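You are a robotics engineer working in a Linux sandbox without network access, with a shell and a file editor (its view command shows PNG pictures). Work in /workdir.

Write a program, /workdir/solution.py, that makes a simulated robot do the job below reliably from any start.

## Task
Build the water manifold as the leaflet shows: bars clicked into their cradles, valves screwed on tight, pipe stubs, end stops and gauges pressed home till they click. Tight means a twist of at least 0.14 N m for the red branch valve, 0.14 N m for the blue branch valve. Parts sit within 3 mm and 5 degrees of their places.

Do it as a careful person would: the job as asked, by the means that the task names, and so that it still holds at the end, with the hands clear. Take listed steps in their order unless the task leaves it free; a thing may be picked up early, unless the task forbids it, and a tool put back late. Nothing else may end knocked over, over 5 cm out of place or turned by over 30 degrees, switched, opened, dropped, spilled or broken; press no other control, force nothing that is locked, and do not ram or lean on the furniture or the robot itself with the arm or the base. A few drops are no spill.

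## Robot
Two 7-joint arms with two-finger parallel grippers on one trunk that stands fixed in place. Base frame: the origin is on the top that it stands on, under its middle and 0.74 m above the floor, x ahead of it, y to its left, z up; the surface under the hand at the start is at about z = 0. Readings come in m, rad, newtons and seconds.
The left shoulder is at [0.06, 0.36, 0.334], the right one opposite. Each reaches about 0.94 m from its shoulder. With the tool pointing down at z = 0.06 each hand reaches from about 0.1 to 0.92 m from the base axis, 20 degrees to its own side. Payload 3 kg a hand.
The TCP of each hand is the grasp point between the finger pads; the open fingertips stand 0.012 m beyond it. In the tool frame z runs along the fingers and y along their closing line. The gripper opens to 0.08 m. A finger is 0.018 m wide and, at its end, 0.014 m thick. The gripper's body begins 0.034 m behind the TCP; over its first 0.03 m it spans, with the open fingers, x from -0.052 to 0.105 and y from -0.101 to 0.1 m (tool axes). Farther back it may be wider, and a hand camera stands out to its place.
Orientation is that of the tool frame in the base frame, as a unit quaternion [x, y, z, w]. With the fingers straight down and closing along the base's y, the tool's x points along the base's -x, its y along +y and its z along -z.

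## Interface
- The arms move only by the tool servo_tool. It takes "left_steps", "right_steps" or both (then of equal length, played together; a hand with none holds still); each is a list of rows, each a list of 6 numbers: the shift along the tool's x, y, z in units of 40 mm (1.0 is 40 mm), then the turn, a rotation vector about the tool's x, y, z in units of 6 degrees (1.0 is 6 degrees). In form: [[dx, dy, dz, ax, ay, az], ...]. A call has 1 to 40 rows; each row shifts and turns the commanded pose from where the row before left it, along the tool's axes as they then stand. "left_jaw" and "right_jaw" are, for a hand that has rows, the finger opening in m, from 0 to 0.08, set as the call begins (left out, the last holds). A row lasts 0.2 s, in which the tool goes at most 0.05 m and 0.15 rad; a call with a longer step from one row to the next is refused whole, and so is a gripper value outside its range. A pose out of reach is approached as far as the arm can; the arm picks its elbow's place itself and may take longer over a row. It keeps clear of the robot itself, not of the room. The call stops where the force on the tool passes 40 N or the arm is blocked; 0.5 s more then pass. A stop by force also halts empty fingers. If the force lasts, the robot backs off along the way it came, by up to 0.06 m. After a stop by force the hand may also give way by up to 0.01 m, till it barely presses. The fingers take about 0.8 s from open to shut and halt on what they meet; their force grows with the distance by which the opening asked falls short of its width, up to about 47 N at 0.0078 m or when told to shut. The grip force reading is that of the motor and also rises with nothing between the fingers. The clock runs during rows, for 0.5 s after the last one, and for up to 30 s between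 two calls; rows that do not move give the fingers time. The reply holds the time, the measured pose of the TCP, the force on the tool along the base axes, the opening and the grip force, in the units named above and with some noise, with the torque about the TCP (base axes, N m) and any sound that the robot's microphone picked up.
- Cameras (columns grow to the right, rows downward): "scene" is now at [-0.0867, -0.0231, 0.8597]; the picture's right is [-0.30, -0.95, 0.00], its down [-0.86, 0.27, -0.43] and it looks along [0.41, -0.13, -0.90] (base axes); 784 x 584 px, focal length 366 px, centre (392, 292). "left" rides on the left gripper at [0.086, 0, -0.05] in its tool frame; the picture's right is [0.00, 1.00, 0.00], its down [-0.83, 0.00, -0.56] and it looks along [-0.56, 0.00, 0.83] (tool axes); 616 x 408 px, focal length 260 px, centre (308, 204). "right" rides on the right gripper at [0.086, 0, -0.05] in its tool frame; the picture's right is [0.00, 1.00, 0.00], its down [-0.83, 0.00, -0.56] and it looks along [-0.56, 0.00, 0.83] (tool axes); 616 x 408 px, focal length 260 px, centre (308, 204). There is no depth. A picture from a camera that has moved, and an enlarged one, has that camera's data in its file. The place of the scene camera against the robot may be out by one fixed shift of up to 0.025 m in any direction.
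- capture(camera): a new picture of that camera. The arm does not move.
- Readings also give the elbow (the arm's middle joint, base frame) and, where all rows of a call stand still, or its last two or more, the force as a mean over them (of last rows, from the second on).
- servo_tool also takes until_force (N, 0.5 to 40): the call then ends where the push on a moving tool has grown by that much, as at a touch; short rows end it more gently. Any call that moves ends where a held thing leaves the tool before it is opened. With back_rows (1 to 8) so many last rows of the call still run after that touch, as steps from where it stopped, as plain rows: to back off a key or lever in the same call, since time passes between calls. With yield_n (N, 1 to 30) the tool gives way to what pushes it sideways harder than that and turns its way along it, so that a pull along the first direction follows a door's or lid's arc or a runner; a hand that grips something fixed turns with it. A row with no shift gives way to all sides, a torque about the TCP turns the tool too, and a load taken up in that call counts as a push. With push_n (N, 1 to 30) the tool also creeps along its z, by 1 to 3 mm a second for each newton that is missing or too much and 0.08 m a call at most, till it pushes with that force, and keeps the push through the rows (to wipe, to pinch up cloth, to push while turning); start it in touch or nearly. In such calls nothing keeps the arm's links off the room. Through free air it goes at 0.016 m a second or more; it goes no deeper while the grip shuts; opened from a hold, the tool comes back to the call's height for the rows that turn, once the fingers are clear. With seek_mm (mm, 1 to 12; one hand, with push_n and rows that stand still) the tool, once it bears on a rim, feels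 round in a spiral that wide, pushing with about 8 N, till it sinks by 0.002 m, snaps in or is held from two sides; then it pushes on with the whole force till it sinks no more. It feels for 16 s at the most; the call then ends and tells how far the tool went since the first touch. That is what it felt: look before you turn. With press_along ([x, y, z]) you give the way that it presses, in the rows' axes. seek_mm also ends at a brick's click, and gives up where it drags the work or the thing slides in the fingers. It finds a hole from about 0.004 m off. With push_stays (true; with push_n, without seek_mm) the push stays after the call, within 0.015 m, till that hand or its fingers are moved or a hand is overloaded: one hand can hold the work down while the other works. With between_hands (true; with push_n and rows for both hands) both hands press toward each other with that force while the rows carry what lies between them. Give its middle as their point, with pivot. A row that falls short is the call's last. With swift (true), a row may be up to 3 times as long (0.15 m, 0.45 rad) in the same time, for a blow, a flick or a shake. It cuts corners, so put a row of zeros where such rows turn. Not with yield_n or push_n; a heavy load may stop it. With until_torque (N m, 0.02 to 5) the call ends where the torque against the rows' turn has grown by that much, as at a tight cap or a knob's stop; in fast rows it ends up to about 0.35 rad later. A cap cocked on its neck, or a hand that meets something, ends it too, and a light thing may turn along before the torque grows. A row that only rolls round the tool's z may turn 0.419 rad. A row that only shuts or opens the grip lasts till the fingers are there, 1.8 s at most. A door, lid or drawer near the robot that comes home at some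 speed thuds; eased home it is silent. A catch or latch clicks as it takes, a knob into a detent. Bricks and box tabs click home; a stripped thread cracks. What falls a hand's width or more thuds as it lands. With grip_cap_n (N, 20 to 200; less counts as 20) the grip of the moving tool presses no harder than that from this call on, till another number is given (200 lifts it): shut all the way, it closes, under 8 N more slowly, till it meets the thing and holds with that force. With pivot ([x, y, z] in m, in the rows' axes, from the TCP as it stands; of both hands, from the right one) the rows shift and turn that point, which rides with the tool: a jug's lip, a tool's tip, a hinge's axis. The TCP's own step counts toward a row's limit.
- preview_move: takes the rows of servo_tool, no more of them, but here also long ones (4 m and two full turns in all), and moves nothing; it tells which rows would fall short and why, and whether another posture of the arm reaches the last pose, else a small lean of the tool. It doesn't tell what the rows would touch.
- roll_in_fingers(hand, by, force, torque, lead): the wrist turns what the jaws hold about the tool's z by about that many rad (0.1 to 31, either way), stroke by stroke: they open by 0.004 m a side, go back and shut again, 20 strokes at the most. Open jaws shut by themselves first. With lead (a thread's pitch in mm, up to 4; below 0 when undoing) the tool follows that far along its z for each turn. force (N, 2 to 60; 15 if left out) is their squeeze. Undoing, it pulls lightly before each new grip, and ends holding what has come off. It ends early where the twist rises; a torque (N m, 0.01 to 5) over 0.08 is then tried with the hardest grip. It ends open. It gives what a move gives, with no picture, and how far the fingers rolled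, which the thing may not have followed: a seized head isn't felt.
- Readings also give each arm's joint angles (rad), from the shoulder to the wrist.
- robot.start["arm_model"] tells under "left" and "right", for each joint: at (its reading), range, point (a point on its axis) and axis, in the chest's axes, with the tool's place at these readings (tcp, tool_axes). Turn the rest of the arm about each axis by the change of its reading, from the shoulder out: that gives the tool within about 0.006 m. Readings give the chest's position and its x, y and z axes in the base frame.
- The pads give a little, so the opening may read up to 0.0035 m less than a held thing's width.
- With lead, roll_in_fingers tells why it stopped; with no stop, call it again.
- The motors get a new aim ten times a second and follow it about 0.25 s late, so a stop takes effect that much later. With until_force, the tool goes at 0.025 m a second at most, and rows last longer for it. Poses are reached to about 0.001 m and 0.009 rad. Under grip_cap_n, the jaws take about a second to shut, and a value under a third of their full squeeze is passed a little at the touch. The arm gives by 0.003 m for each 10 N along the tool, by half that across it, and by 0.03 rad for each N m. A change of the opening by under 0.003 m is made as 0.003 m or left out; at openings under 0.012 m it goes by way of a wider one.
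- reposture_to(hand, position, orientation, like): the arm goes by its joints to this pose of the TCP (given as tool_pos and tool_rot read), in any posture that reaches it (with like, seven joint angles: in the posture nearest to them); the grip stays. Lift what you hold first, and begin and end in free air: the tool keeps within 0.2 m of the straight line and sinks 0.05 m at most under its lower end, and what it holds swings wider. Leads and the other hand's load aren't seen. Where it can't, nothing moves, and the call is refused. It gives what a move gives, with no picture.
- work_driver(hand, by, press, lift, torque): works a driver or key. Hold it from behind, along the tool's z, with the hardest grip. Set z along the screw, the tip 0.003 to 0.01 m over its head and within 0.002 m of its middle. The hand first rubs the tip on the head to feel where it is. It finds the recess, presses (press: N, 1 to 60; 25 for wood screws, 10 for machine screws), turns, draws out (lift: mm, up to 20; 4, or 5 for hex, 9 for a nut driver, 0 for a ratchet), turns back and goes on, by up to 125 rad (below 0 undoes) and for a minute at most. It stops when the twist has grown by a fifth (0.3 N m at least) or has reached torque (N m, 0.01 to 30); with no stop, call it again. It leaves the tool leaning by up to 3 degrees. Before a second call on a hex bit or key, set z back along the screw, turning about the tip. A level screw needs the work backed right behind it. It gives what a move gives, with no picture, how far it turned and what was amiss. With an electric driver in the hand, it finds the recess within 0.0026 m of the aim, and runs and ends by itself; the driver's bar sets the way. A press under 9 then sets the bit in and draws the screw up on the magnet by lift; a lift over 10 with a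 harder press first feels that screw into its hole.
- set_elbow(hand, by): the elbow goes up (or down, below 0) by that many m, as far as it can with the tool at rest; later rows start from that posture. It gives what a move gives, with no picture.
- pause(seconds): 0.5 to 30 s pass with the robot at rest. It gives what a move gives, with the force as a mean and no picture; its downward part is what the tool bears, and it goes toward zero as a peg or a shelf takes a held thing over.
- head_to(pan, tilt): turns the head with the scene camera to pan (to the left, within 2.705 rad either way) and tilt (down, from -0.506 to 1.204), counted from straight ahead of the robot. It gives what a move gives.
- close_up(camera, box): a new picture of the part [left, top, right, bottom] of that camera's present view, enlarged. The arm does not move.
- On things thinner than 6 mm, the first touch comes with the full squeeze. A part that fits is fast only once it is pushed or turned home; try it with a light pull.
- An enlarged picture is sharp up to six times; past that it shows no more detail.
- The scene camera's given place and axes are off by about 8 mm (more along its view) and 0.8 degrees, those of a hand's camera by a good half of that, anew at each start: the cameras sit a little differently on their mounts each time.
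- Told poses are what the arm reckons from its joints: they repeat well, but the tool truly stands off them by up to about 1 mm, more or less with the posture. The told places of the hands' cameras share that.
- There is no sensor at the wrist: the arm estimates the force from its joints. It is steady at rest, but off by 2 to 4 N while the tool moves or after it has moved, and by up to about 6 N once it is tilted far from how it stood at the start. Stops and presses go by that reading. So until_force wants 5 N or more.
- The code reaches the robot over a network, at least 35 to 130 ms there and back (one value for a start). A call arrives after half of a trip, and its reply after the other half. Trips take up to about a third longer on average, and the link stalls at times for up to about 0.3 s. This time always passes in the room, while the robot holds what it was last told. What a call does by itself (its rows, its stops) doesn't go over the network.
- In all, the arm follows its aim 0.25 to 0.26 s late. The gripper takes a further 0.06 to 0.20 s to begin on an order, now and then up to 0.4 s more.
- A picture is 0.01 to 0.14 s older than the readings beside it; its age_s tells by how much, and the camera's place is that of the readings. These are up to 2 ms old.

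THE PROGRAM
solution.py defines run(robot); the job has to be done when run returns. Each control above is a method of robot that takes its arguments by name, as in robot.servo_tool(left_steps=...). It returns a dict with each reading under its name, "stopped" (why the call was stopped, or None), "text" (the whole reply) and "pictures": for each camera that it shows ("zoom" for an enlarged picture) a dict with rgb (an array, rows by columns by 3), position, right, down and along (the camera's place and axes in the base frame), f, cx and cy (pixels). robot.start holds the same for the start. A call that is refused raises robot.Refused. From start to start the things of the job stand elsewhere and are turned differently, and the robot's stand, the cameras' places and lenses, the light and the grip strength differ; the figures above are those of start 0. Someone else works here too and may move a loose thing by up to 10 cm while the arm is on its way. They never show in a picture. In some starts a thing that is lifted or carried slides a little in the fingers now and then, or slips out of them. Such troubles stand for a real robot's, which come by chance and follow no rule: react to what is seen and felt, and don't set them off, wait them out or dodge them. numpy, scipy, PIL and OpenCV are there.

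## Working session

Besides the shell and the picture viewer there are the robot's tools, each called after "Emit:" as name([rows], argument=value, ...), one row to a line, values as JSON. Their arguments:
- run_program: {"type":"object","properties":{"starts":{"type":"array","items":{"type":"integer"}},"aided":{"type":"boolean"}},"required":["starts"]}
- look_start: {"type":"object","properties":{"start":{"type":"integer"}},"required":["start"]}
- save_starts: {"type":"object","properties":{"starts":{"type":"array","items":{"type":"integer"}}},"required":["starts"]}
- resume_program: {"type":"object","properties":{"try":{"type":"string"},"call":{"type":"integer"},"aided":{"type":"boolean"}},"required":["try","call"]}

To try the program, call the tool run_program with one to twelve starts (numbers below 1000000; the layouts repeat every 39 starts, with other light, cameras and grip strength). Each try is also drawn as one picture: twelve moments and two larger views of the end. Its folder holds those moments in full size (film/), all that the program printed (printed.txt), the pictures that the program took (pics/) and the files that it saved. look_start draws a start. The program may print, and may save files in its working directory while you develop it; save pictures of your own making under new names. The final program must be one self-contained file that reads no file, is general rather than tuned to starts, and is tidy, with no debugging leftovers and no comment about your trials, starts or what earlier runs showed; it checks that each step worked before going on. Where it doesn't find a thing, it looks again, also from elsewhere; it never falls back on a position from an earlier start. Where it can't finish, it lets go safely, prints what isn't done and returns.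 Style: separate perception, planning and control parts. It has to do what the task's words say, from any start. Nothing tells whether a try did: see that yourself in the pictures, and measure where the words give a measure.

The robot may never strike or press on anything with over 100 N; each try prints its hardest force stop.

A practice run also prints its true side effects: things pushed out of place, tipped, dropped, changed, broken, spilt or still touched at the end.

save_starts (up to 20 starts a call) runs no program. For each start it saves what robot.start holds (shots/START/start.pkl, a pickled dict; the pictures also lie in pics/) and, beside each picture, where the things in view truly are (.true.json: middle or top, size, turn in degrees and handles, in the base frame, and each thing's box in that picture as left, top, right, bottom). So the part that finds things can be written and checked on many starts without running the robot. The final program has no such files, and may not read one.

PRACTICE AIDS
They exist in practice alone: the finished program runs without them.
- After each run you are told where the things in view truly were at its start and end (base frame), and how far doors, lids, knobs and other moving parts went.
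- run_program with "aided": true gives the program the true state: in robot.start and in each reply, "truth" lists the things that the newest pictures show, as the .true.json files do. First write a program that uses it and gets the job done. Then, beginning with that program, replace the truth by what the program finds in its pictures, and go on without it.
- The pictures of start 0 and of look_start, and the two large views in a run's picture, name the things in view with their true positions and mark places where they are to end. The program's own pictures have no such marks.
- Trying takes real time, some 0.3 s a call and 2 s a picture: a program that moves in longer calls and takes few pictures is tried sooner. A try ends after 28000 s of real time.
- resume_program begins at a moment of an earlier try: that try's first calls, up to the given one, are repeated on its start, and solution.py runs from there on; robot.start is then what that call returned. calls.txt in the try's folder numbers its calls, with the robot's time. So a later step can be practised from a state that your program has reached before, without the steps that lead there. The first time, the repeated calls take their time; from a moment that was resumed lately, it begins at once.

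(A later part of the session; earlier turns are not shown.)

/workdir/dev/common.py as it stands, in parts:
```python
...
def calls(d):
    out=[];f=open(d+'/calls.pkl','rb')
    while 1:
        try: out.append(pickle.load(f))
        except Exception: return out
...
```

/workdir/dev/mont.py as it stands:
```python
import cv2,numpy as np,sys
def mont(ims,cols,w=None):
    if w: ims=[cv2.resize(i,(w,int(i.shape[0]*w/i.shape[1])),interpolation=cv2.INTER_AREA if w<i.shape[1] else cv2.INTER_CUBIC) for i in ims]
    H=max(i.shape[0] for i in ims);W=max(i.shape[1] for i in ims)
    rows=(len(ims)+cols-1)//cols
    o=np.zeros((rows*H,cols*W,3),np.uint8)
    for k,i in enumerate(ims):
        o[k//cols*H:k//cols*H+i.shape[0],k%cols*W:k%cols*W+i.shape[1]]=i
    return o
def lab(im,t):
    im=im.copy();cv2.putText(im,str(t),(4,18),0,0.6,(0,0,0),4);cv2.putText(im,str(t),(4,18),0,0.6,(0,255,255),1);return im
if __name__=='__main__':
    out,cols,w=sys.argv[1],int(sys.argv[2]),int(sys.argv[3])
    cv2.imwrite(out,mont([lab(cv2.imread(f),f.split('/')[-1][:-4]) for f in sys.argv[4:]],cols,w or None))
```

View /workdir/runs/047_start101/film.png

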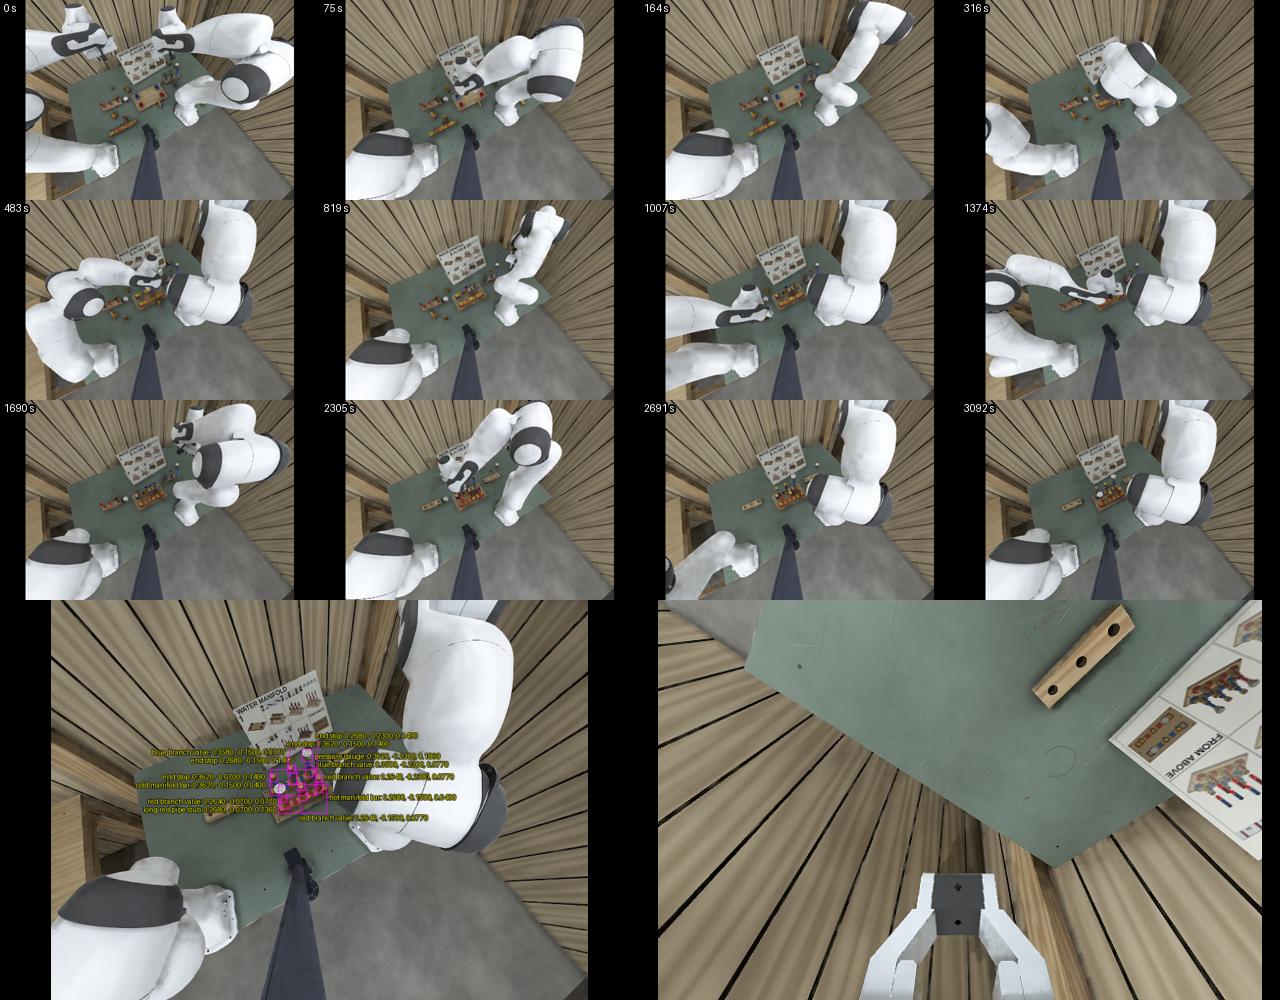

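```bash
cd /workdir && ls runs/047_start101/pics | sed -n '1,12p;100,110p'; cat runs/047_start101/pics/$(ls runs/047_start101/pics | grep json | sed -n 100p); ls runs/047_start101/film; cut -d' ' -f4- runs/047_start101/calls.txt | sort | uniq -c | sort -rn | head -20; sed -n 80,140p dev/trace.py
```

```text
000_left.json
000_left.png
000_right.json
000_right.png
000_scene.json
000_scene.png
006_zoom.json
006_zoom.png
007_zoom.json
007_zoom.png
008_zoom.json
008_zoom.png
1012_right.png
1013_zoom.json
1013_zoom.png
1016_right.json
1016_right.png
1017_zoom.json
1017_zoom.png
102_right.json
102_right.png
1040_left.json
1040_left.png
{"position": [0.1967, -0.1186, 0.2124], "right": [-0.5626, 0.8268, 0.0001], "down": [0.6845, 0.4656, 0.561], "along": [0.4638, 0.3156, -0.8278], "f": 260.5, "cx": 308.0, "cy": 204.0, "age_s": 0.033}00_0s.png
01_75s.png
02_164s.png
03_316s.png
04_483s.png
05_819s.png
06_1007s.png
07_1374s.png
08_1690s.png
09_2305s.png
10_2691s.png
11_3092s.png
   1557 servo_tool
    293 reposture_to
    142 pause
    141 close_up
    126 capture
     80 preview_move
_wrap(Screwer,'study',None,lambda s,c,r:_log('  valve 0.00',*_d(s.valve.pose,r.pose)))
_wrap(Screwer,'restart_thread',lambda s,v,t:_log('  RESTART'))
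_wrap(Screwer,'drive',None,lambda s,c,r,v,t:_log('  drove',t,s.place.tight,round(s.place.turns,2)))
_wrap(Screwer,'screw',lambda s:_log('SCREW',s.valve,_mm(s.valve.pose[:3,3])),lambda s,c,r:_log('  screwed',s.place.tight,round(s.place.turns,2)))
_wrap(Planner,'pressing_station',None,lambda s,c,r,p:_log('  pressing',r and (r.hand,_mm(carry(inverse(p.pose),r.tool[:3,3])),_dg(lean_of(r.tool)),round(r.cost,1))))
def _guard(s,p):
    if time.process_time()-_J['c0']>1200 or time.time()-_J['t0']>8000: raise RuntimeError('dev guard')
_wrap(Job,'fetch',_guard)
_wrap(Planner,'next_move',_guard)
_wrap(Planner,'turning_station',None,lambda s,c,r,*a:_log('  turning',r and (r[0].hand,_dg(r[1:]),round(r[0].cost,1))))
_wrap(Fitter,'ease_in',lambda s,h,z,f,d:(s.body.tool(h)[2,3]-f,s.body.tool(h)[:3,3]),lambda s,c,r,h,z,f,d:c[0]>SUNK['bar'] and _log('  EASED from',_mm(c[0]),'way',d.round(1).tolist(),'moved',_mm(s.body.tool(h)[:3,3]-c[1])))
_wrap(Fitter,'put_on',None,lambda s,c,r,p:_log('  on:' if s.body.tool(s.move.hand)[2,3]-r[1]<SUNK[p.part.kind] else '  NOT SEATED','above',_mm(s.body.tool(s.move.hand)[2,3]-r[1]),'F',(s.body.force(s.move.hand)-r[0]).round(1).tolist()))
_wrap(Body,'reaches',None,lambda s,c,r,h,g:r or _log('  NO REACH',h,_mm(g[:3,3]),s.posture(h).tolist()))
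def _sw(s,c,r,h,q,*a):
    if np.abs(s.posture(h)-q).max()>.3: _log('  POSTURE OFF',h,q.round(2).tolist(),s.posture(h).round(2).tolist())
_wrap(Body,'swing',None,_sw)
_C=open('calls.pkl','wb')
def _call(s,c,r,name,**k):
    pickle.dump((_J['n'],name,k,{a:b for a,b in r.items() if a not in('pictures','text')}),_C);_C.flush()
_wrap(Body,'call',None,_call)
_wrap(Job,'recover',lambda s,h,e:_log('SETBACK',h,e,'w',s.body.width(h)))
def run(robot):
    t0=_J['t0']=time.time();_J['c0']=time.process_time();job=_J['job']=Job(_R(robot))
    try: job.work()
    except Exception as e: _log('CRASH',traceback.format_exc());print('CRASH',repr(e))
    job.finish();_log('END',[str(p.part) for p in job.places if not p.done],'real',round(time.time()-t0),'cpu',round(time.process_time()))
```

```bash
cd /workdir && cat > dev/tl.py <<'E'
"""timeline of an untraced run: python3 dev/tl.py RUN START [from to]"""
import sys,glob,json,numpy as np
d='/workdir/runs/%s_start%s'%(sys.argv[1],sys.argv[2]);a,b=(int(sys.argv[3]),int(sys.argv[4])) if len(sys.argv)>3 else (0,1e9)
C=[l.split() for l in open(d+'/calls.txt') if l[0].isdigit()]
P={int(f.split('/')[-1].split('_')[0]):f for f in glob.glob(d+'/pics/*.json')}
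out=[];prev=0;acc=[]
ks=sorted(k for k in P if k>0);ci=[c for c in C if c[3] in('capture','close_up')]
for c,k in zip(ci,ks):
    n=int(c[0])
    if c[3]!='capture' and n-prev==1: prev=n;continue
    j=json.load(open(P[k]));R=np.transpose([j['right'],j['down'],j['along']]);p=np.array(j['position'])
    Rt=np.transpose([[0,1,0],[-.83,0,-.56],[-.56,0,.83]]);T=R@Rt.T;tcp=p-T@[.086,0,-.05]
    between=[x[3][0:3] for x in C if prev<int(x[0])<n]
    if a<=n<=b: out.append('%d %ds p%d%s (%.0f %.0f %.0f) l%.0f r%d s%d'%(n,float(c[1]),k,P[k].split('_')[-1][0],*tcp*1e3,np.degrees(np.arccos(min(1,-T[2,2]/np.linalg.norm(T[:,2])))),between.count('rep'),between.count('ser')))
    prev=n
print(' | '.join(out))
E
python3 dev/tl.py 047 101
```

```text
5 6s p6z (361 -31 410) l34 r3 s0 | 11 10s p12z (238 -57 360) l34 r1 s0 | 17 13s p19z (458 -57 360) l34 r1 s0 | 23 16s p26z (558 244 360) l34 r1 s0 | 29 20s p32z (308 274 360) l34 r1 s0 | 36 25s p40l (310 -156 168) l0 r2 s0 | 39 32s p44l (310 -156 168) l0 r1 s0 | 42 35s p47l (310 -155 168) l0 r1 s0 | 45 39s p51l (311 -155 167) l0 r1 s0 | 52 52s p60z (243 -270 360) l34 r5 s0 | 58 56s p67z (457 -291 360) l34 r1 s0 | 64 59s p73z (562 -581 360) l34 r1 s0 | 70 63s p80z (300 -630 360) l34 r1 s0 | 76 66s p86z (101 -657 360) l34 r1 s0 | 84 72s p95r (315 -149 168) l0 r3 s0 | 87 75s p99r (316 -149 169) l0 r1 s0 | 90 79s p102r (315 -149 169) l0 r1 s0 | 93 86s p106r (315 -149 168) l0 r1 s0 | 102 127s p117r (151 -570 85) l0 r5 s1 | 109 137s p125r (150 -570 86) l0 r0 s5 | 118 147s p137r (340 -631 65) l0 r5 s0 | 125 155s p145r (341 -631 65) l0 r0 s4 | 131 163s p152r (334 -681 88) l44 r2 s1 | 138 174s p160r (334 -680 87) l44 r0 s5 | 146 185s p170r (354 -672 95) l46 r4 s0 | 154 197s p179r (358 -666 98) l6 r0 s5 | 159 204s p185r (356 -669 89) l0 r1 s1 | 166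 214s p193r (356 -669 89) l0 r0 s5 | 174 222s p201r (362 -149 85) l0 r4 s0 | 178 226s p206r (364 -149 73) l0 r0 s1 | 202 261s p232r (160 187 89) l0 r5 s15 | 209 272s p240r (162 187 89) l0 r0 s5 | 215 278s p246r (268 -129 85) l0 r2 s0 | 219 281s p250r (269 -128 73) l0 r0 s1 | 244 315s p278r (300 -425 128) l15 r5 s16 | 254 330s p288r (363 -230 148) l15 r2 s5 | 258 333s p293r (364 -231 141) l17 r0 s1 | 286 375s p323l (362 -231 163) l0 r8 s16 | 290 377s p327l (363 -231 163) l0 r0 s1 | 378 490s p420l (362 -230 163) l0 r0 s85 | 382 492s p424l (363 -230 162) l0 r0 s1 | 391 510s p434l (197 -201 85) l0 r4 s1 | 403 526s p446l (558 269 65) l0 r4 s5 | 410 534s p453l (557 270 64) l1 r0 s4 | 416 545s p460l (535 243 87) l44 r2 s1 | 426 559s p470l (556 275 111) l46 r2 s5 | 433 567s p478l (558 277 111) l49 r0 s4 | 438 573s p483l (552 272 128) l0 r2 s0 | 450 589s p495l (363 -151 147) l0 r4 s5 | 454 592s p499l (363 -151 135) l0 r0 s1 | 479 624s p525l (363 -151 163) l0 r1 s20 | 483 627s p529l (363 -151 163) l0 r0 s1 | 571 739s p621l (362 -150 163) l0 r0 s85 | 575 742s p625l (363 -150 163) l0 r0 s1 | 587 765s p637r (578 -523 87) l15 r7 s1 | 597 778s p648r (354 -665 67) l15 r2 s5 | 604 786s p655r (355 -666 67) l16 r0 s4 | 610 797s p661r (325 -681 88) l44 r2 s1 | 620 814s p672r (361 -670 111) l46 r2 s5 | 628 823s p681r (360 -669 113) l46 r0 s5 | 633 829s p686r (359 -666 128) l0 r2 s0 | 644 844s p697r (363 -69 148) l0 r3 s5 | 648 847s p701r (362 -70 136) l0 r0 s1 | 668 872s p722r (362 -69 163) l0 r1 s15 | 672 875s p726r (362 -69 164) l0 r0 s1 | 760 991s p816r (363 -70 163) l0 r0 s85 | 764 993s p820r (363 -69 163) l0 r0 s1 | 775 1007s p832l (228 118 127) l15 r7 s0 | 786 1022s p843l (268 -231 147) l15 r3 s5 | 790 1025s p847l (269 -230 136) l15 r0 s1 | 812 1056s p869l (268 -231 163) l0 r2 s16 | 816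 1059s p873l (268 -230 162) l0 r0 s1 | 899 1166s p958l (269 -231 163) l0 r0 s80 | 903 1169s p962l (269 -231 162) l0 r0 s1 | 916 1191s p976r (267 195 88) l44 r9 s0 | 928 1208s p988r (176 137 111) l46 r4 s5 | 935 1216s p995r (175 136 113) l46 r0 s4 | 939 1222s p999r (173 134 129) l0 r1 s0 | 951 1240s p1012r (268 -149 148) l0 r4 s5 | 955 1243s p1016r (268 -149 137) l0 r0 s1 | 979 1277s p1040l (268 -151 163) l0 r7 s13 | 983 1279s p1044l (269 -151 162) l0 r0 s1 | 1066 1386s p1129l (268 -151 163) l0 r0 s80 | 1070 1388s p1133l (269 -151 163) l0 r0 s1 | 1078 1404s p1141l (483 5 84) l0 r3 s1 | 1088 1420s p1151z (500 -34 289) l34 r1 s7 | 1094 1423s p1157z (558 90 290) l34 r1 s0 | 1100 1427s p1163z (565 -98 290) l34 r1 s0 | 1110 1445s p1173l (474 -4 85) l0 r3 s1 | 1120 1460s p1184l (556 268 64) l0 r2 s5 | 1127 1468s p1191l (556 268 65) l0 r0 s4 | 1133 1477s p1197l (534 292 88) l28 r2 s1 | 1145 1494s p1209l (560 271 109) l62 r4 s5 | 1154 1504s p1218l (561 270 114) l62 r0 s6 | 1159 1510s p1223l (559 275 127) l0 r2 s0 | 1163 1514s p1227l (561 275 127) l0 r1 s0 | 1175 1531s p1240l (269 -70 147) l0 r4 s5 | 1179 1534s p1244l (268 -70 136) l0 r0 s1 | 1201 1561s p1266l (268 -71 163) l0 r1 s17 | 1205 1564s p1270l (268 -71 163) l0 r0 s1 | 1293 1677s p1359l (268 -71 163) l0 r0 s85 | 1297 1679s p1363l (268 -70 163) l0 r0 s1 | 1307 1693s p1374r (391 -374 136) l0 r5 s1 | 1318 1710s p1385z (430 -315 282) l34 r2 s7 | 1324 1713s p1391z (482 -164 282) l34 r1 s0 | 1330 1716s p1397z (482 -407 282) l34 r1 s0 | 1339 1726s p1406r (388 -435 136) l0 r2 s1 | 1349 1739s p1416r (363 -149 197) l0 r2 s5 | 1353 1742s p1420r (364 -150 185) l0 r0 s1 | 1383 1783s p1451r (479 -344 88) l30 r4 s22 | 1395 1800s p1463r (371 -65 172) l60 r4 s5 | 1399 1803s p1467r (371 -64 160) l60 r0 s1 | 1430 1849s p1498l (400 123 136)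 l0 r9 s18 | 1442 1864s p1510l (268 -231 197) l0 r4 s5 | 1446 1867s p1514l (269 -230 185) l0 r0 s1 | 1484 1919s p1553l (401 181 135) l0 r4 s30 | 1496 1936s p1565l (268 -151 196) l0 r4 s5 | 1500 1939s p1569l (269 -150 185) l0 r0 s1 | 1541 1997s p1611r (386 -494 166) l0 r5 s32 | 1551 2011s p1621r (363 -229 227) l0 r2 s5 | 1555 2013s p1625r (363 -230 216) l0 r0 s1 | 1583 2051s p1653r (403 245 166) l0 r2 s22 | 1593 2064s p1663r (269 -69 227) l0 r2 s5 | 1597 2067s p1667r (269 -68 215) l0 r0 s1 | 1628 2111s p1699r (467 -402 89) l0 r3 s24 | 1638 2127s p1709r (363 -149 205) l0 r2 s5 | 1642 2129s p1713r (362 -148 194) l0 r0 s1 | 1672 2169s p1743r (461 133 89) l0 r2 s24 | 1682 2183s p1753r (363 -69 205) l0 r2 s5 | 1686 2186s p1757r (362 -68 193) l0 r0 s1 | 1904 2482s p1978r (479 -483 89) l15 r9 s199 | 1915 2496s p1989r (268 -229 205) l15 r3 s5 | 1919 2499s p1993r (269 -229 193) l15 r0 s1 | 1956 2549s p2030l (577 131 88) l0 r7 s26 | 1967 2564s p2042l (269 -150 204) l0 r3 s5 | 1971 2567s p2046l (268 -152 193) l0 r0 s1 | 2009 2617s p2084l (384 51 103) l0 r3 s31 | 2020 2632s p2095l (363 -231 249) l0 r3 s5 | 2024 2634s p2099l (363 -231 237) l0 r0 s1 | 2070 2699s p2146r (496 -571 104) l0 r6 s36 | 2081 2715s p2157r (268 -70 250) l0 r3 s5 | 2085 2717s p2161r (269 -70 238) l0 r0 s1
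```

```bash
cd /workdir && cat > dev/seq.py <<'E'
import sys,itertools
d='/workdir/runs/%s_start%s'%(sys.argv[1],sys.argv[2]);a,b=int(sys.argv[3]),int(sys.argv[4])
C=[l.split() for l in open(d+'/calls.txt') if l[0].isdigit()]
o=[]
for p,c in zip(C,C[1:]):
    if a<=int(c[0])<=b:
        dt=float(c[1])-float(p[1]);k=c[3]
        o.append({'ser':'%.1f'%dt,'rep':'[R%s %.0f]'%(c[0],dt),'pre':'pv','pau':'_','cap':'<C%s>'%c[0],'clo':'z'}[k[:3]])
print(' '.join(o))
E
python3 dev/seq.py 047 101 1640 1904; echo; python3 dev/seq.py 047 101 2080 2400
```

```text
1.7 _ <C1642> z 1.8 1.1 1.4 1.6 1.5 1.6 1.5 1.6 1.6 1.3 1.4 1.4 1.3 1.4 1.4 1.3 1.4 1.3 1.4 1.4 1.3 1.4 1.6 1.5 [R1668 3] [R1669 1] pv _ <C1672> 1.5 3.3 1.2 1.1 1.8 [R1678 2] [R1679 1] pv _ <C1682> z 1.6 _ <C1686> z 1.7 1.1 1.4 1.6 1.5 1.6 1.5 1.6 1.6 1.3 1.4 1.4 1.3 1.4 1.3 1.4 1.4 1.3 1.4 1.4 1.3 1.4 1.3 1.4 1.4 1.3 1.4 1.4 1.5 1.4 1.3 1.4 1.4 1.3 1.4 1.4 1.6 1.5 [R1726 1] pv 1.7 1.4 1.5 1.6 1.6 1.5 1.6 1.4 1.3 1.4 1.3 1.4 1.4 1.3 1.4 1.3 1.4 1.4 1.3 1.4 1.4 1.3 1.4 1.0 1.6 1.5 [R1754 1] pv 1.8 1.4 1.5 1.6 1.6 1.5 1.6 1.3 1.4 1.4 1.3 1.4 1.4 1.3 1.4 1.3 1.4 1.4 1.3 1.4 1.3 1.4 1.4 1.3 1.4 1.0 1.5 1.6 [R1784 1] pv 1.8 1.3 1.6 1.6 1.5 1.6 1.5 1.4 1.4 1.3 1.4 1.4 1.3 1.4 1.4 1.3 1.4 1.3 1.4 1.4 1.3 1.4 1.4 1.3 1.4 0.9 1.5 [R1813 1] pv 1.8 1.3 1.6 1.6 1.5 1.6 1.6 1.3 1.4 1.4 1.3 1.4 1.3 1.4 1.4 1.3 1.4 1.4 1.3 1.4 1.3 1.4 1.4 1.3 0.9 1.6 [R1841 1] pv 1.8 1.3 1.6 1.5 1.6 1.6 1.5 1.4 1.4 1.3 1.4 1.4 1.3 1.4 1.3 1.4 1.4 1.3 1.4 1.4 1.3 1.4 1.3 1.4 1.4 1.0 1.5 [R1870 1] pv 1.8 1.4 1.5 1.6 1.6 1.5 1.6 1.4 1.3 1.4 1.3 1.4 1.4 1.3 1.4 1.4 1.3 1.4 1.3 1.4 1.4 1.3 1.4 1.0 1.5 1.6 [R1898 3] [R1899 2] [R1900 2] pv 1.1 _ <C1904>

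_ <C2081> z 1.7 _ <C2085> z 1.7 1.1 1.4 1.6 1.5 1.6 1.6 1.5 1.6 1.3 1.4 1.4 1.3 1.4 1.4 1.3 1.4 1.3 1.4 1.4 1.3 1.4 1.4 1.3 1.4 1.3 1.4 2.3 3.6 [R2116 2] [R2117 2] pv 2.9 1.4 1.5 1.6 1.4 1.3 1.4 1.3 1.4 1.4 1.3 1.4 1.4 1.3 1.4 1.3 1.0 1.6 3.7 [R2138 2] [R2139 2] [R2140 2] [R2141 2] [R2142 10] [R2143 2] [R2144 1] pv 1.8 1.4 1.5 1.6 1.6 1.5 1.6 1.3 1.4 1.4 1.3 1.4 1.3 1.4 1.4 1.3 1.4 1.4 1.3 1.4 1.4 1.3 1.4 1.3 1.2 1.5 [R2172 2] pv 1.7 1.4 1.5 1.6 1.6 1.5 1.6 1.3 1.4 1.4 1.3 1.4 1.4 1.3 1.4 1.3 1.4 1.4 1.3 1.4 1.4 1.3 1.4 1.4 1.3 0.9 1.5 [R2201 2] [R2202 2] [R2203 2] [R2204 2] [R2205 2] [R2206 2] [R2207 2] [R2208 1] pv 2.5 1.4 1.5 1.6 1.6 1.5 1.6 1.3 1.4 1.4 1.3 1.4 1.4 1.3 1.4 1.3 1.4 1.4 1.3 1.4 1.3 1.4 1.4 1.3 1.4 1.4 1.3 1.4 1.0 1.5 [R2240 2] pv 1.7 1.4 1.5 1.6 1.6 1.5 1.6 1.3 1.4 1.4 1.3 1.4 1.4 1.3 1.4 1.3 1.4 1.4 1.3 1.4 1.4 1.3 1.4 1.3 1.4 1.4 1.3 1.4 0.9 1.6 [R2272 2] pv 1.7 1.4 1.6 1.5 1.6 1.5 1.6 1.4 1.3 1.4 1.4 1.3 1.4 1.3 1.4 1.4 1.3 1.4 1.4 1.3 1.4 1.3 1.4 1.4 1.3 1.4 1.4 1.3 1.4 1.5 1.6 [R2305 3] pv 1.7 1.4 1.5 1.6 1.6 1.5 1.6 1.4 1.3 1.4 1.4 1.3 1.4 1.4 1.3 1.4 1.3 1.4 1.4 1.3 1.4 1.4 1.3 1.4 1.3 1.4 1.4 1.3 1.1 1.5 [R2337 2] [R2338 2] [R2339 2]
```

```bash
cd /workdir && python3 dev/tl.py 047 105 | sed 's/ l0 / /g; s/ r0 / /g' | cut -c1-14000
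```

```text
5 6s p6z (361 -31 410) l34 r3 s0 | 11 11s p13z (242 -118 360) l34 r1 s0 | 17 15s p19z (462 -118 360) l34 r1 s0 | 23 19s p26z (562 159 360) l34 r1 s0 | 29 23s p33z (312 189 360) l34 r1 s0 | 36 29s p41l (310 -249 168) r2 s0 | 43 45s p50l (309 -250 168) r5 s0 | 46 48s p53l (310 -250 168) r1 s0 | 49 52s p57l (309 -250 168) r1 s0 | 58 69s p69z (237 -391 361) l34 r7 s0 | 64 73s p75z (450 -400 361) l34 r1 s0 | 70 77s p82z (542 -706 361) l34 r1 s0 | 76 80s p89z (312 -711 361) l34 r1 s0 | 82 84s p95z (102 -656 361) l34 r1 s0 | 90 90s p105r (316 -249 168) r3 s0 | 94 98s p110r (316 -249 169) r2 s0 | 100 105s p117r (317 -250 168) r4 s0 | 107 144s p125r (123 -572 88) l44 r3 s1 | 114 154s p134r (121 -573 88) l44 s5 | 121 164s p143r (176 -728 95) l46 r3 s0 | 131 178s p154r (177 -726 95) l46 s7 | 135 186s p159z (206 -769 304) l35 r1 s1 | 141 189s p165z (255 -650 305) l35 r1 s0 | 147 192s p171z (263 -823 304) l35 r1 s0 | 155 202s p180r (173 -696 89) r1 s1 | 162 213s p188r (171 -699 89) s5 | 170 221s p196r (363 -249 85) r4 s0 | 174 225s p201r (363 -245 72) l2 s1 | 200 259s p229r (364 -240 68) l2 s23 | 204 262s p234r (364 -244 72) l2 s1 | 233 301s p265r (363 -240 73) l3 s26 | 237 304s p269r (362 -246 74) l3 s1 | 269 348s p304r (172 -696 89) r3 s25 | 278 360s p314r (168 -697 87) l5 s6 | 282 365s p318z (218 -708 305) l35 r1 s1 | 288 368s p324z (248 -620 305) l35 r1 s0 | 294 371s p330z (254 -831 305) l35 r1 s0 | 303 383s p340r (211 -701 89) r2 s1 | 310 393s p347r (208 -701 89) s5 | 318 402s p356r (364 -209 84) r4 s0 | 322 405s p360r (359 -205 72) l2 s1 | 347 445s p386r (362 -210 69) l9 s22 | 351 448s p391r (357 -206 73) l5 s1 | 378 495s p419r (362 -212 70) l13 s24 | 382 498s p424r (356 -204 73) l5 s1 | 416 553s p461r (211 -701 89) r6 s24 | 424 563s p469r (212 -696 90) l5 s5 | 429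 569s p474z (196 -742 305) l35 r2 s1 | 435 573s p480z (245 -624 305) l35 r1 s0 | 441 576s p486z (252 -833 305) l35 r1 s0 | 450 587s p496r (170 -700 89) r2 s1 | 457 598s p503r (168 -701 89) s5 | 465 609s p511r (363 -249 85) r4 s0 | 469 612s p515r (363 -247 72) l1 s1 | 524 697s p573l (201 78 88) r10 s40 | 531 709s p580l (201 78 89) s5 | 541 723s p591l (267 -250 83) r6 s0 | 545 726s p595l (266 -252 72) s1 | 592 799s p644r (475 -670 95) l28 r9 s33 | 596 806s p648z (511 -649 304) l35 r1 s1 | 602 810s p654z (548 -550 304) l35 r1 s0 | 608 813s p660z (552 -747 305) l35 r1 s0 | 616 828s p668r (477 -672 88) l39 r1 s1 | 625 844s p678r (200 -727 111) l51 r1 s5 | 632 853s p685r (197 -724 114) l53 s4 | 637 860s p690r (201 -725 128) r2 s0 | 641 866s p694z (236 -757 304) l35 r1 s1 | 647 869s p700z (283 -636 304) l35 r1 s0 | 653 873s p706z (287 -844 305) l35 r1 s0 | 661 886s p714r (193 -722 135) r1 s1 | 665 892s p719z (149 -746 305) l35 r1 s1 | 671 895s p725z (221 -656 304) l35 r1 s0 | 677 899s p731z (277 -837 304) l35 r1 s0 | 685 913s p739r (469 -769 88) l44 r1 s1 | 694 930s p748r (222 -745 112) l46 r1 s5 | 703 941s p758r (219 -745 124) l51 s6 | 707 949s p762z (251 -773 304) l35 r1 s1 | 713 952s p768z (299 -652 304) l35 r1 s0 | 719 957s p774z (303 -847 304) l35 r1 s0 | 727 970s p782r (252 -810 88) l39 r1 s1 | 736 987s p792r (195 -749 112) l51 r1 s5 | 746 1000s p802r (252 -810 88) l39 r1 s5 | 755 1013s p811r (253 -810 88) l39 s6 | 760 1019s p816z (256 -820 305) l35 r2 s1 | 766 1023s p822z (306 -701 305) l35 r1 s0 | 772 1027s p828z (314 -874 305) l35 r1 s0 | 780 1040s p837r (251 -811 88) l39 r1 s1 | 790 1057s p847r (191 -744 111) l51 r2 s5 | 801 1072s p858r (251 -811 88) l39 r2 s5 | 809 1084s p866r (251 -810 87) l39 s5 | 814 1091s p871z (257 -824 305) l35 r2 s1 | 820 1094s p878z (307 -705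 305) l35 r1 s0 | 827 1101s p885z (253 -849 305) l35 r2 s0 | 835 1117s p893r (252 -812 95) l39 r1 s1 | 840 1125s p898z (250 -826 305) l35 r2 s1 | 846 1129s p904z (319 -655 305) l35 r1 s0 | 853 1135s p911z (257 -846 305) l35 r2 s0 | 861 1148s p919r (255 -811 95) l31 r1 s1 | 865 1156s p924z (274 -813 305) l35 r1 s1 | 871 1160s p930z (323 -656 305) l35 r1 s0 | 877 1165s p936z (261 -848 305) l35 r1 s0 | 886 1182s p945r (256 -812 95) l39 r2 s1 | 891 1189s p950z (251 -828 305) l35 r2 s1 | 897 1193s p956z (319 -656 304) l35 r1 s0 | 904 1200s p963z (258 -845 304) l35 r2 s0 | 912 1214s p971r (256 -810 96) l31 r1 s1 | 916 1221s p976z (275 -813 305) l35 r1 s1 | 922 1225s p982z (324 -655 305) l35 r1 s0 | 928 1230s p988z (262 -847 305) l35 r1 s0 | 937 1246s p997r (256 -812 95) l39 r2 s1 | 942 1254s p1002z (251 -827 305) l35 r2 s1 | 948 1257s p1008z (320 -655 305) l35 r1 s0 | 955 1263s p1015z (258 -846 305) l35 r2 s0 | 963 1277s p1023r (256 -810 96) l31 r1 s1 | 967 1284s p1028z (276 -814 305) l35 r1 s1 | 973 1288s p1034z (324 -656 305) l35 r1 s0 | 979 1293s p1040z (262 -847 305) l35 r1 s0 | 988 1309s p1049r (257 -811 95) l39 r2 s1 | 993 1317s p1054z (251 -826 305) l35 r2 s1 | 999 1321s p1060z (320 -655 305) l35 r1 s0 | 1006 1327s p1067z (258 -846 305) l35 r2 s0 | 1014 1340s p1075r (256 -810 95) l31 r1 s1 | 1018 1348s p1079z (275 -813 305) l35 r1 s1 | 1024 1352s p1086z (324 -656 304) l35 r1 s0 | 1030 1357s p1092z (262 -847 305) l35 r1 s0 | 1039 1376s p1101r (507 -414 85) r2 s1 | 1048 1390s p1110r (501 -406 65) r1 s5 | 1055 1399s p1117r (500 -405 65) s4 | 1063 1411s p1125r (497 -400 88) l30 r4 s1 | 1069 1421s p1131z (546 -392 305) l35 r3 s1 | 1075 1424s p1138z (586 -282 305) l35 r1 s0 | 1081 1427s p1144z (586 -515 305) l35 r1 s0 | 1094 1449s p1157r (492 -406 88) l30 r6 s1 | 1100 1457s p1163z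 (540 -404 304) l35 r3 s1 | 1106 1461s p1169z (577 -282 304) l35 r1 s0 | 1112 1465s p1175z (580 -513 305) l35 r1 s0 | 1123 1484s p1186r (491 -406 88) l30 r4 s1 | 1129 1492s p1192z (540 -403 305) l35 r3 s1 | 1135 1495s p1198z (578 -281 305) l35 r1 s0 | 1141 1499s p1205z (580 -513 305) l35 r1 s0 | 1152 1520s p1216r (491 -406 88) l30 r4 s1 | 1158 1528s p1222z (539 -404 305) l35 r3 s1 | 1164 1531s p1228z (576 -282 305) l35 r1 s0 | 1170 1535s p1234z (580 -513 305) l35 r1 s0 | 1179 1558s p1243r (497 -408 85) r2 s1 | 1188 1572s p1252r (500 -401 65) r1 s5 | 1195 1580s p1260r (500 -402 63) s4 | 1204 1601s p1269r (486 -378 88) l39 r5 s1 | 1208 1613s p1273r (493 -371 88) l44 r1 s0 | 1222 1635s p1287r (175 21 111) l46 r6 s5 | 1229 1643s p1294r (176 20 113) l47 s4 | 1241 1666s p1307l (169 19 128) r8 s1 | 1258 1696s p1324l (362 -330 147) r9 s5 | 1262 1700s p1328l (361 -332 135) s1 | 1286 1731s p1352l (362 -330 163) r1 s19 | 1290 1734s p1356l (362 -330 162) s1 | 1378 1852s p1446l (362 -331 163) s85 | 1382 1854s p1450l (362 -330 163) s1 | 1393 1878s p1461r (255 -808 95) r7 s0 | 1397 1884s p1465z (274 -811 305) l35 r1 s1 | 1403 1888s p1471z (322 -654 304) l35 r1 s0 | 1409 1893s p1477z (261 -845 304) l35 r1 s0 | 1417 1911s p1485r (255 -808 95) r1 s1 | 1421 1921s p1489z (279 -813 304) l35 r1 s1 | 1427 1924s p1495z (326 -692 305) l35 r1 s0 | 1434 1931s p1502z (266 -846 304) l35 r2 s0 | 1442 1949s p1511r (225 -759 95) r1 s1 | 1447 1956s p1516r (193 -703 128) r1 s1 | 1451 1961s p1520r (191 -714 128) r1 s0 | 1463 1978s p1532r (364 -249 148) r4 s5 | 1467 1981s p1536r (362 -246 134) l1 s1 | 1491 2022s p1560l (362 -250 162) r6 s14 | 1495 2025s p1564l (362 -250 163) s1 | 1583 2140s p1653l (361 -250 163) s85 | 1587 2143s p1657l (361 -250 162) s1 | 1598 2163s p1669r (240 -789 85) r6 s1 | 1603 2175s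 p1674r (235 -777 88) l30 r1 s1 | 1607 2182s p1678z (272 -808 305) l35 r1 s1 | 1613 2186s p1684z (320 -650 305) l35 r1 s0 | 1619 2189s p1690z (320 -870 305) l35 r1 s0 | 1627 2200s p1698r (234 -789 88) l30 r1 s1 | 1637 2217s p1708r (200 -746 79) l60 r2 s5 | 1646 2227s p1717r (204 -745 88) l63 s6 | 1651 2233s p1722z (222 -784 305) l35 r2 s1 | 1657 2236s p1728z (271 -665 305) l35 r1 s0 | 1663 2240s p1734z (283 -850 305) l35 r1 s0 | 1673 2255s p1744z (231 -100 361) l34 r4 s1 | 1679 2259s p1750z (458 -110 361) l34 r1 s0 | 1685 2263s p1756z (556 146 361) l34 r1 s0 | 1691 2267s p1762z (311 187 361) l34 r1 s0 | 1699 2275s p1771z (248 -378 374) l35 r3 s0 | 1705 2279s p1777z (458 -400 374) l35 r1 s0 | 1711 2283s p1783z (537 -715 374) l35 r1 s0 | 1717 2287s p1789z (250 -743 374) l35 r1 s0 | 1723 2290s p1795z (73 -667 375) l35 r1 s0 | 1732 2323s p1804r (193 -743 135) r2 s1 | 1736 2328s p1808r (198 -748 128) r1 s0 | 1749 2346s p1821r (363 -169 148) r5 s5 | 1753 2349s p1825r (363 -171 133) l2 s1 | 1764 2366s p1836r (365 -168 130) l2 s8 | 1768 2369s p1840r (360 -173 133) l2 s1 | 1779 2382s p1851r (199 -748 128) r5 s2 | 1788 2393s p1860r (196 -740 128) l2 s6 | 1792 2399s p1865z (251 -738 305) l35 r1 s1 | 1798 2402s p1871z (287 -653 305) l35 r1 s0 | 1804 2406s p1877z (291 -848 305) l35 r1 s0 | 1881 2526s p1955r (195 -744 136) r17 s52 | 1886 2534s p1960z (228 -777 305) l35 r2 s1 | 1892 2538s p1966z (284 -648 304) l35 r1 s0 | 1898 2541s p1972z (289 -844 305) l35 r1 s0 | 1966 2647s p2040z (269 -114 361) l34 r15 s46 | 1972 2651s p2046z (466 -113 361) l34 r1 s0 | 1978 2655s p2052z (616 206 361) l34 r1 s0 | 1984 2659s p2059z (367 235 362) l34 r1 s0 | 1992 2667s p2067z (305 -330 374) l35 r3 s0 | 1998 2671s p2073z (529 -306 375) l35 r1 s0 | 2004 2674s p2079z (598 -655 375) l35 r1 s0 | 2010 2678s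 p2085z (368 -670 375) l35 r1 s0 | 2016 2682s p2091z (169 -600 374) l35 r1 s0 | 2025 2708s p2100r (194 -745 128) r2 s1 | 2029 2712s p2104r (198 -745 128) r1 s0 | 2042 2731s p2117r (364 -169 148) r5 s5 | 2046 2734s p2121r (361 -171 134) l4 s1 | 2057 2748s p2132r (197 -744 128) r5 s2 | 2066 2759s p2141r (196 -739 128) l1 s6 | 2070 2765s p2145z (228 -783 305) l35 r1 s1 | 2076 2769s p2151z (284 -655 305) l35 r1 s0 | 2082 2773s p2157z (289 -849 305) l35 r1 s0 | 2091 2788s p2166z (191 -160 361) l34 r4 s0 | 2097 2791s p2172z (418 -169 361) l34 r1 s0 | 2103 2795s p2178z (517 86 361) l34 r1 s0 | 2109 2799s p2185z (266 116 361) l34 r1 s0 | 2117 2807s p2193z (205 -450 375) l35 r3 s0 | 2123 2812s p2199z (429 -426 375) l35 r1 s0 | 2129 2816s p2205z (529 -724 375) l35 r1 s0 | 2135 2820s p2211z (259 -799 375) l35 r1 s0 | 2141 2824s p2217z (46 -727 374) l35 r1 s0 | 2150 2847s p2226r (195 -742 128) r2 s1 | 2154 2853s p2230z (204 -783 304) l35 r1 s1 | 2160 2856s p2236z (277 -657 305) l35 r1 s0 | 2166 2861s p2242z (288 -853 305) l35 r1 s0 | 2176 2875s p2252z (231 -100 362) l34 r5 s0 | 2182 2879s p2258z (459 -109 362) l34 r1 s0 | 2188 2883s p2264z (556 146 362) l34 r1 s0 | 2194 2887s p2270z (311 186 362) l34 r1 s0 | 2202 2896s p2278z (248 -377 375) l35 r3 s0 | 2208 2900s p2284z (458 -400 374) l35 r1 s0 | 2214 2905s p2290z (538 -714 375) l35 r1 s0 | 2220 2909s p2296z (251 -742 375) l35 r1 s0 | 2226 2913s p2302z (73 -667 375) l35 r1 s0 | 2235 2942s p2311r (195 -737 135) r2 s1 | 2248 2961s p2325r (364 -170 148) l1 r5 s5 | 2252 2965s p2329r (364 -172 138) s1 | 2262 2975s p2339r (195 -737 135) r4 s2 | 2269 2985s p2346r (188 -735 137) l2 s4 | 2273 2990s p2350z (221 -780 304) l35 r1 s1 | 2279 2993s p2356z (270 -662 305) l35 r1 s0 | 2285 2997s p2362z (279 -834 304) l35 r1 s0 | 2294 3012s p2371z (297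 -94 361) l34 r4 s0 | 2300 3016s p2377z (524 -72 361) l34 r1 s0 | 2306 3020s p2383z (617 206 361) l34 r1 s0 | 2312 3024s p2389z (367 236 361) l34 r1 s0 | 2320 3032s p2397z (305 -330 375) l35 r3 s0 | 2326 3036s p2403z (529 -305 375) l35 r1 s0 | 2332 3039s p2409z (597 -655 375) l35 r1 s0 | 2338 3043s p2415z (368 -671 375) l35 r1 s0 | 2344 3046s p2421z (169 -599 375) l35 r1 s0 | 2353 3074s p2430r (194 -745 129) r2 s1 | 2357 3078s p2434r (191 -736 128) r1 s0 | 2369 3095s p2446r (364 -169 148) r4 s5 | 2373 3098s p2450r (365 -170 136) s1 | 2383 3110s p2461r (192 -736 128) r4 s2 | 2390 3120s p2468r (197 -737 128) l4 s4 | 2395 3126s p2473z (224 -774 305) l35 r2 s1 | 2401 3129s p2479z (279 -644 304) l35 r1 s0 | 2407 3132s p2485z (284 -840 305) l35 r1 s0 | 2416 3147s p2494z (192 -160 361) l34 r4 s0 | 2422 3151s p2500z (419 -170 361) l34 r1 s0 | 2428 3155s p2506z (517 86 361) l35 r1 s0 | 2434 3159s p2512z (266 116 360) l34 r1 s0 | 2442 3167s p2520z (205 -450 375) l35 r3 s0 | 2448 3171s p2526z (429 -425 375) l35 r1 s0 | 2454 3175s p2532z (530 -725 374) l35 r1 s0 | 2460 3179s p2538z (247 -805 375) l35 r1 s0 | 2466 3182s p2544z (45 -728 375) l35 r1 s0 | 2475 3212s p2553r (196 -743 130) r2 s1 | 2481 3220s p2559r (202 -736 130) r3 s0 | 2495 3243s p2574r (364 -169 148) l2 r6 s5 | 2499 3246s p2578r (365 -165 136) s1 | 2512 3262s p2592r (202 -736 130) r7 s2 | 2519 3272s p2600r (200 -741 131) l2 s4 | 2524 3279s p2605z (234 -775 305) l35 r2 s1 | 2530 3282s p2611z (290 -646 305) l35 r1 s0 | 2536 3285s p2617z (295 -841 305) l35 r1 s0 | 2549 3305s p2630l (295 63 127) r6 s1 | 2562 3325s p2643l (267 -330 147) r5 s5 | 2566 3328s p2647l (268 -330 135) s1 | 2585 3352s p2666l (267 -330 162) r1 s14 | 2589 3355s p2670l (268 -330 162) s1 | 2677 3470s p2759l (267 -329 163) s85 | 2681 3473s p2763l (267 -330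 163) s1 | 2691 3493s p2773l (283 183 87) l30 r5 s1 | 2703 3513s p2785l (517 171 78) l60 r4 s5 | 2712 3524s p2794l (517 171 78) l60 s6 | 2718 3531s p2800l (518 178 127) r2 s1 | 2729 3547s p2811l (267 -249 147) r3 s5 | 2733 3550s p2815l (268 -250 135) s1 | 2755 3580s p2837l (267 -251 163) r1 s17 | 2759 3583s p2841l (267 -251 163) s1 | 2842 3692s p2925l (267 -250 163) s80 | 2846 3695s p2929l (267 -250 163) s1 | 2854 3714s p2937l (165 -144 86) l15 r3 s1 | 2863 3726s p2946l (191 37 67) l15 r1 s5 | 2870 3735s p2953l (191 38 66) l15 s4 | 2877 3749s p2960l (174 11 87) l39 r3 s1 | 2890 3770s p2973l (199 34 110) l51 r5 s5 | 2899 3781s p2982l (199 34 111) l51 s6 | 2903 3787s p2986l (199 37 127) r1 s0 | 2913 3801s p2996l (267 -171 147) r2 s5 | 2917 3804s p3000l (269 -170 136) s1 | 2938 3831s p3022l (267 -170 163) r1 s16 | 2942 3834s p3026l (267 -170 163) s1 | 3025 3943s p3109l (267 -169 162) s80 | 3029 3946s p3113l (267 -169 163) s1 | 3034 3951s p3118z (232 -100 361) l34 r1 s1 | 3040 3955s p3124z (458 -109 361) l34 r1 s0 | 3046 3959s p3130z (556 146 361) l34 r1 s0 | 3052 3963s p3136z (311 187 361) l34 r1 s0 | 3062 3974s p3146z (245 -390 374) l35 r5 s0 | 3068 3978s p3152z (458 -401 375) l35 r1 s0 | 3074 3982s p3158z (538 -715 375) l35 r1 s0 | 3080 3986s p3164z (251 -743 374) l35 r1 s0 | 3086 3989s p3170z (73 -667 375) l35 r1 s0 | 3094 4015s p3179r (194 -743 135) l30 r1 s1 | 3098 4020s p31
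```

```bash
cd /workdir && P=runs/047_start105/pics; python3 dev/mont.py v/a.png 3 600 $P/197_zoom.png $P/202_zoom.png $P/230_zoom.png $P/512_zoom.png $P/516_zoom.png $P/105_right.png $P/1125_right.png $P/893_right.png $P/1825_right.png 2>&1 | tail -3; ls $P | grep -E "^(19[67]|20[12]|51[1-6])_" | tr '\n' ' '
```

```text
196_right.json 196_right.png 197_zoom.json 197_zoom.png 201_right.json 201_right.png 202_zoom.json 202_zoom.png 511_right.json 511_right.png 512_zoom.json 512_zoom.png 515_right.json 515_right.png 516_zoom.json 516_zoom.png 
```

View /workdir/v/a.png

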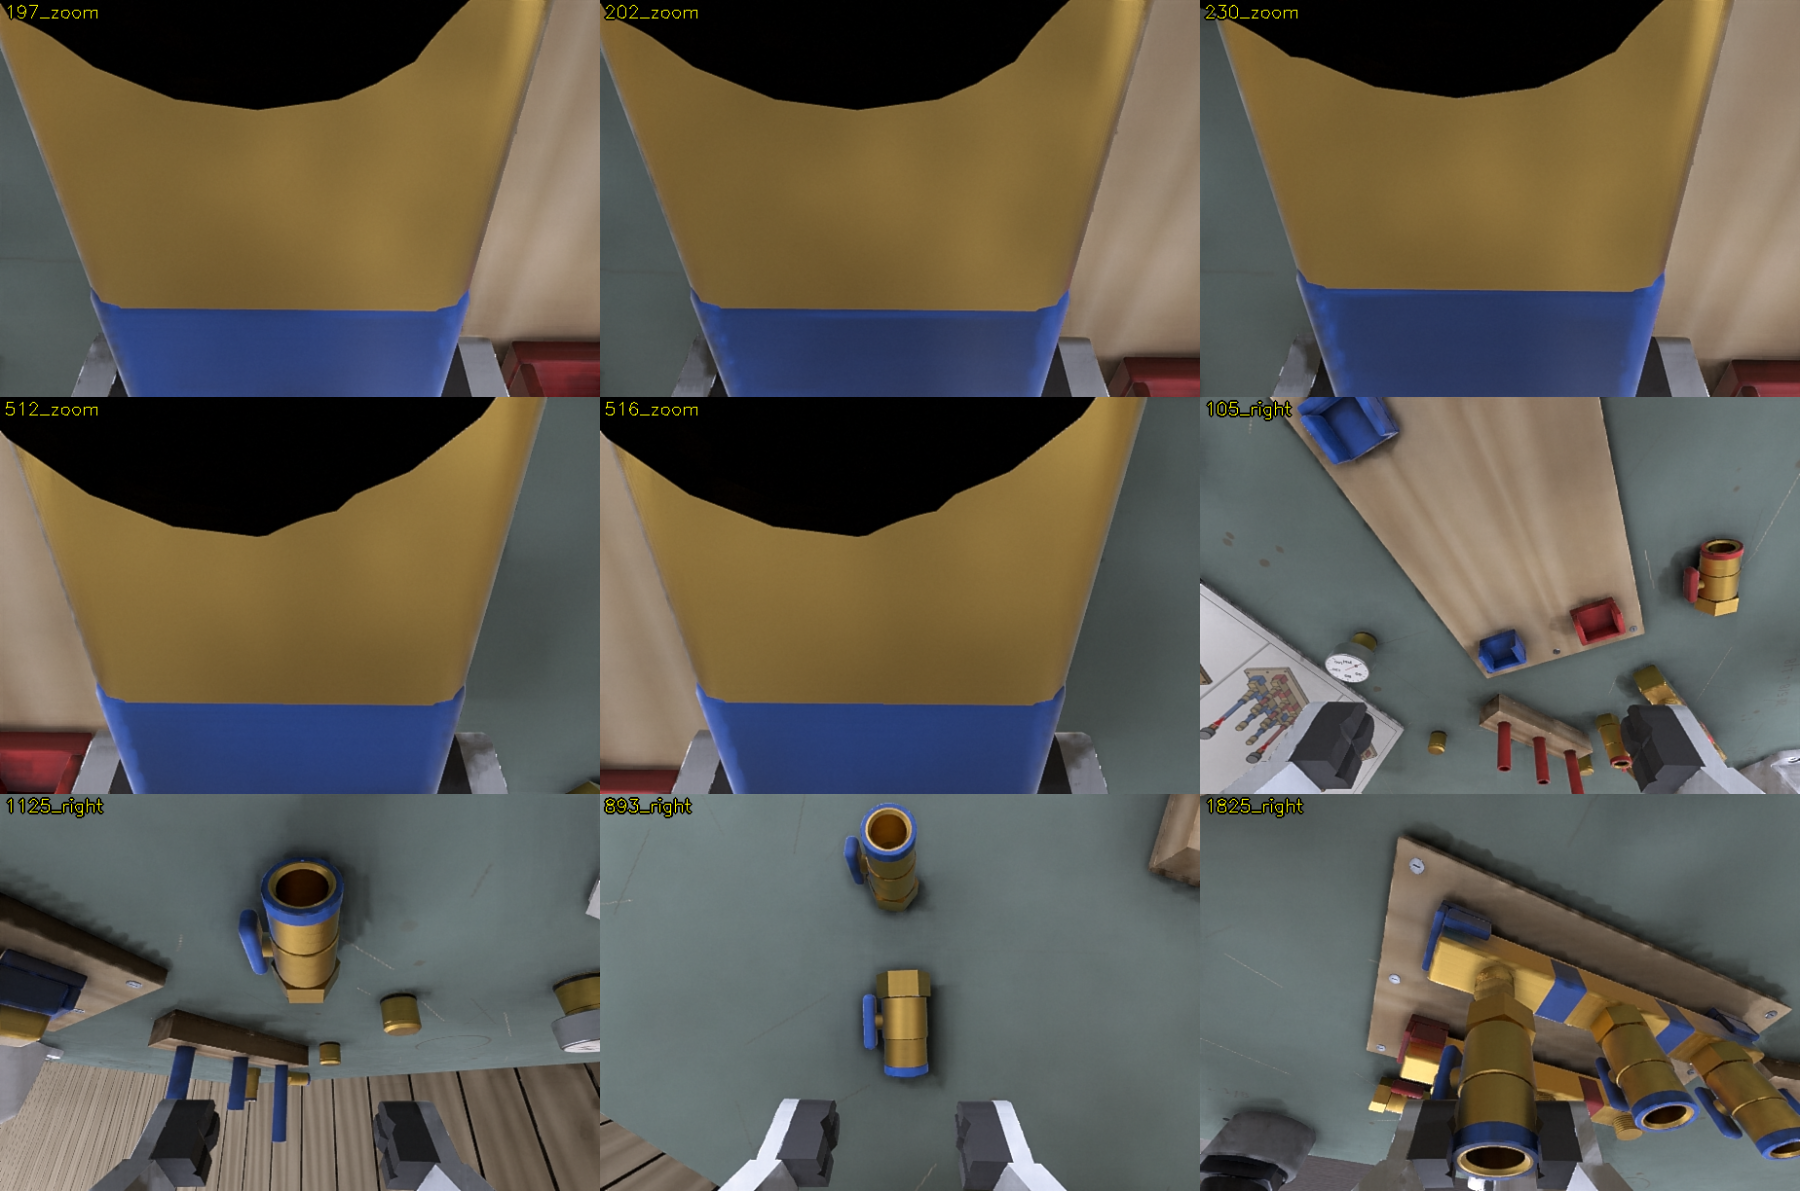

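Emit:
save_starts(starts=[101,105,108,111])

```text
shots/101: start.pkl, pics/000_scene.true.json, pics/000_right.true.json, pics/000_left.true.json
shots/105: start.pkl, pics/000_scene.true.json, pics/000_right.true.json, pics/000_left.true.json
shots/108: start.pkl, pics/000_scene.true.json, pics/000_right.true.json, pics/000_left.true.json
shots/111: start.pkl, pics/000_scene.true.json, pics/000_right.true.json, pics/000_left.true.json
```

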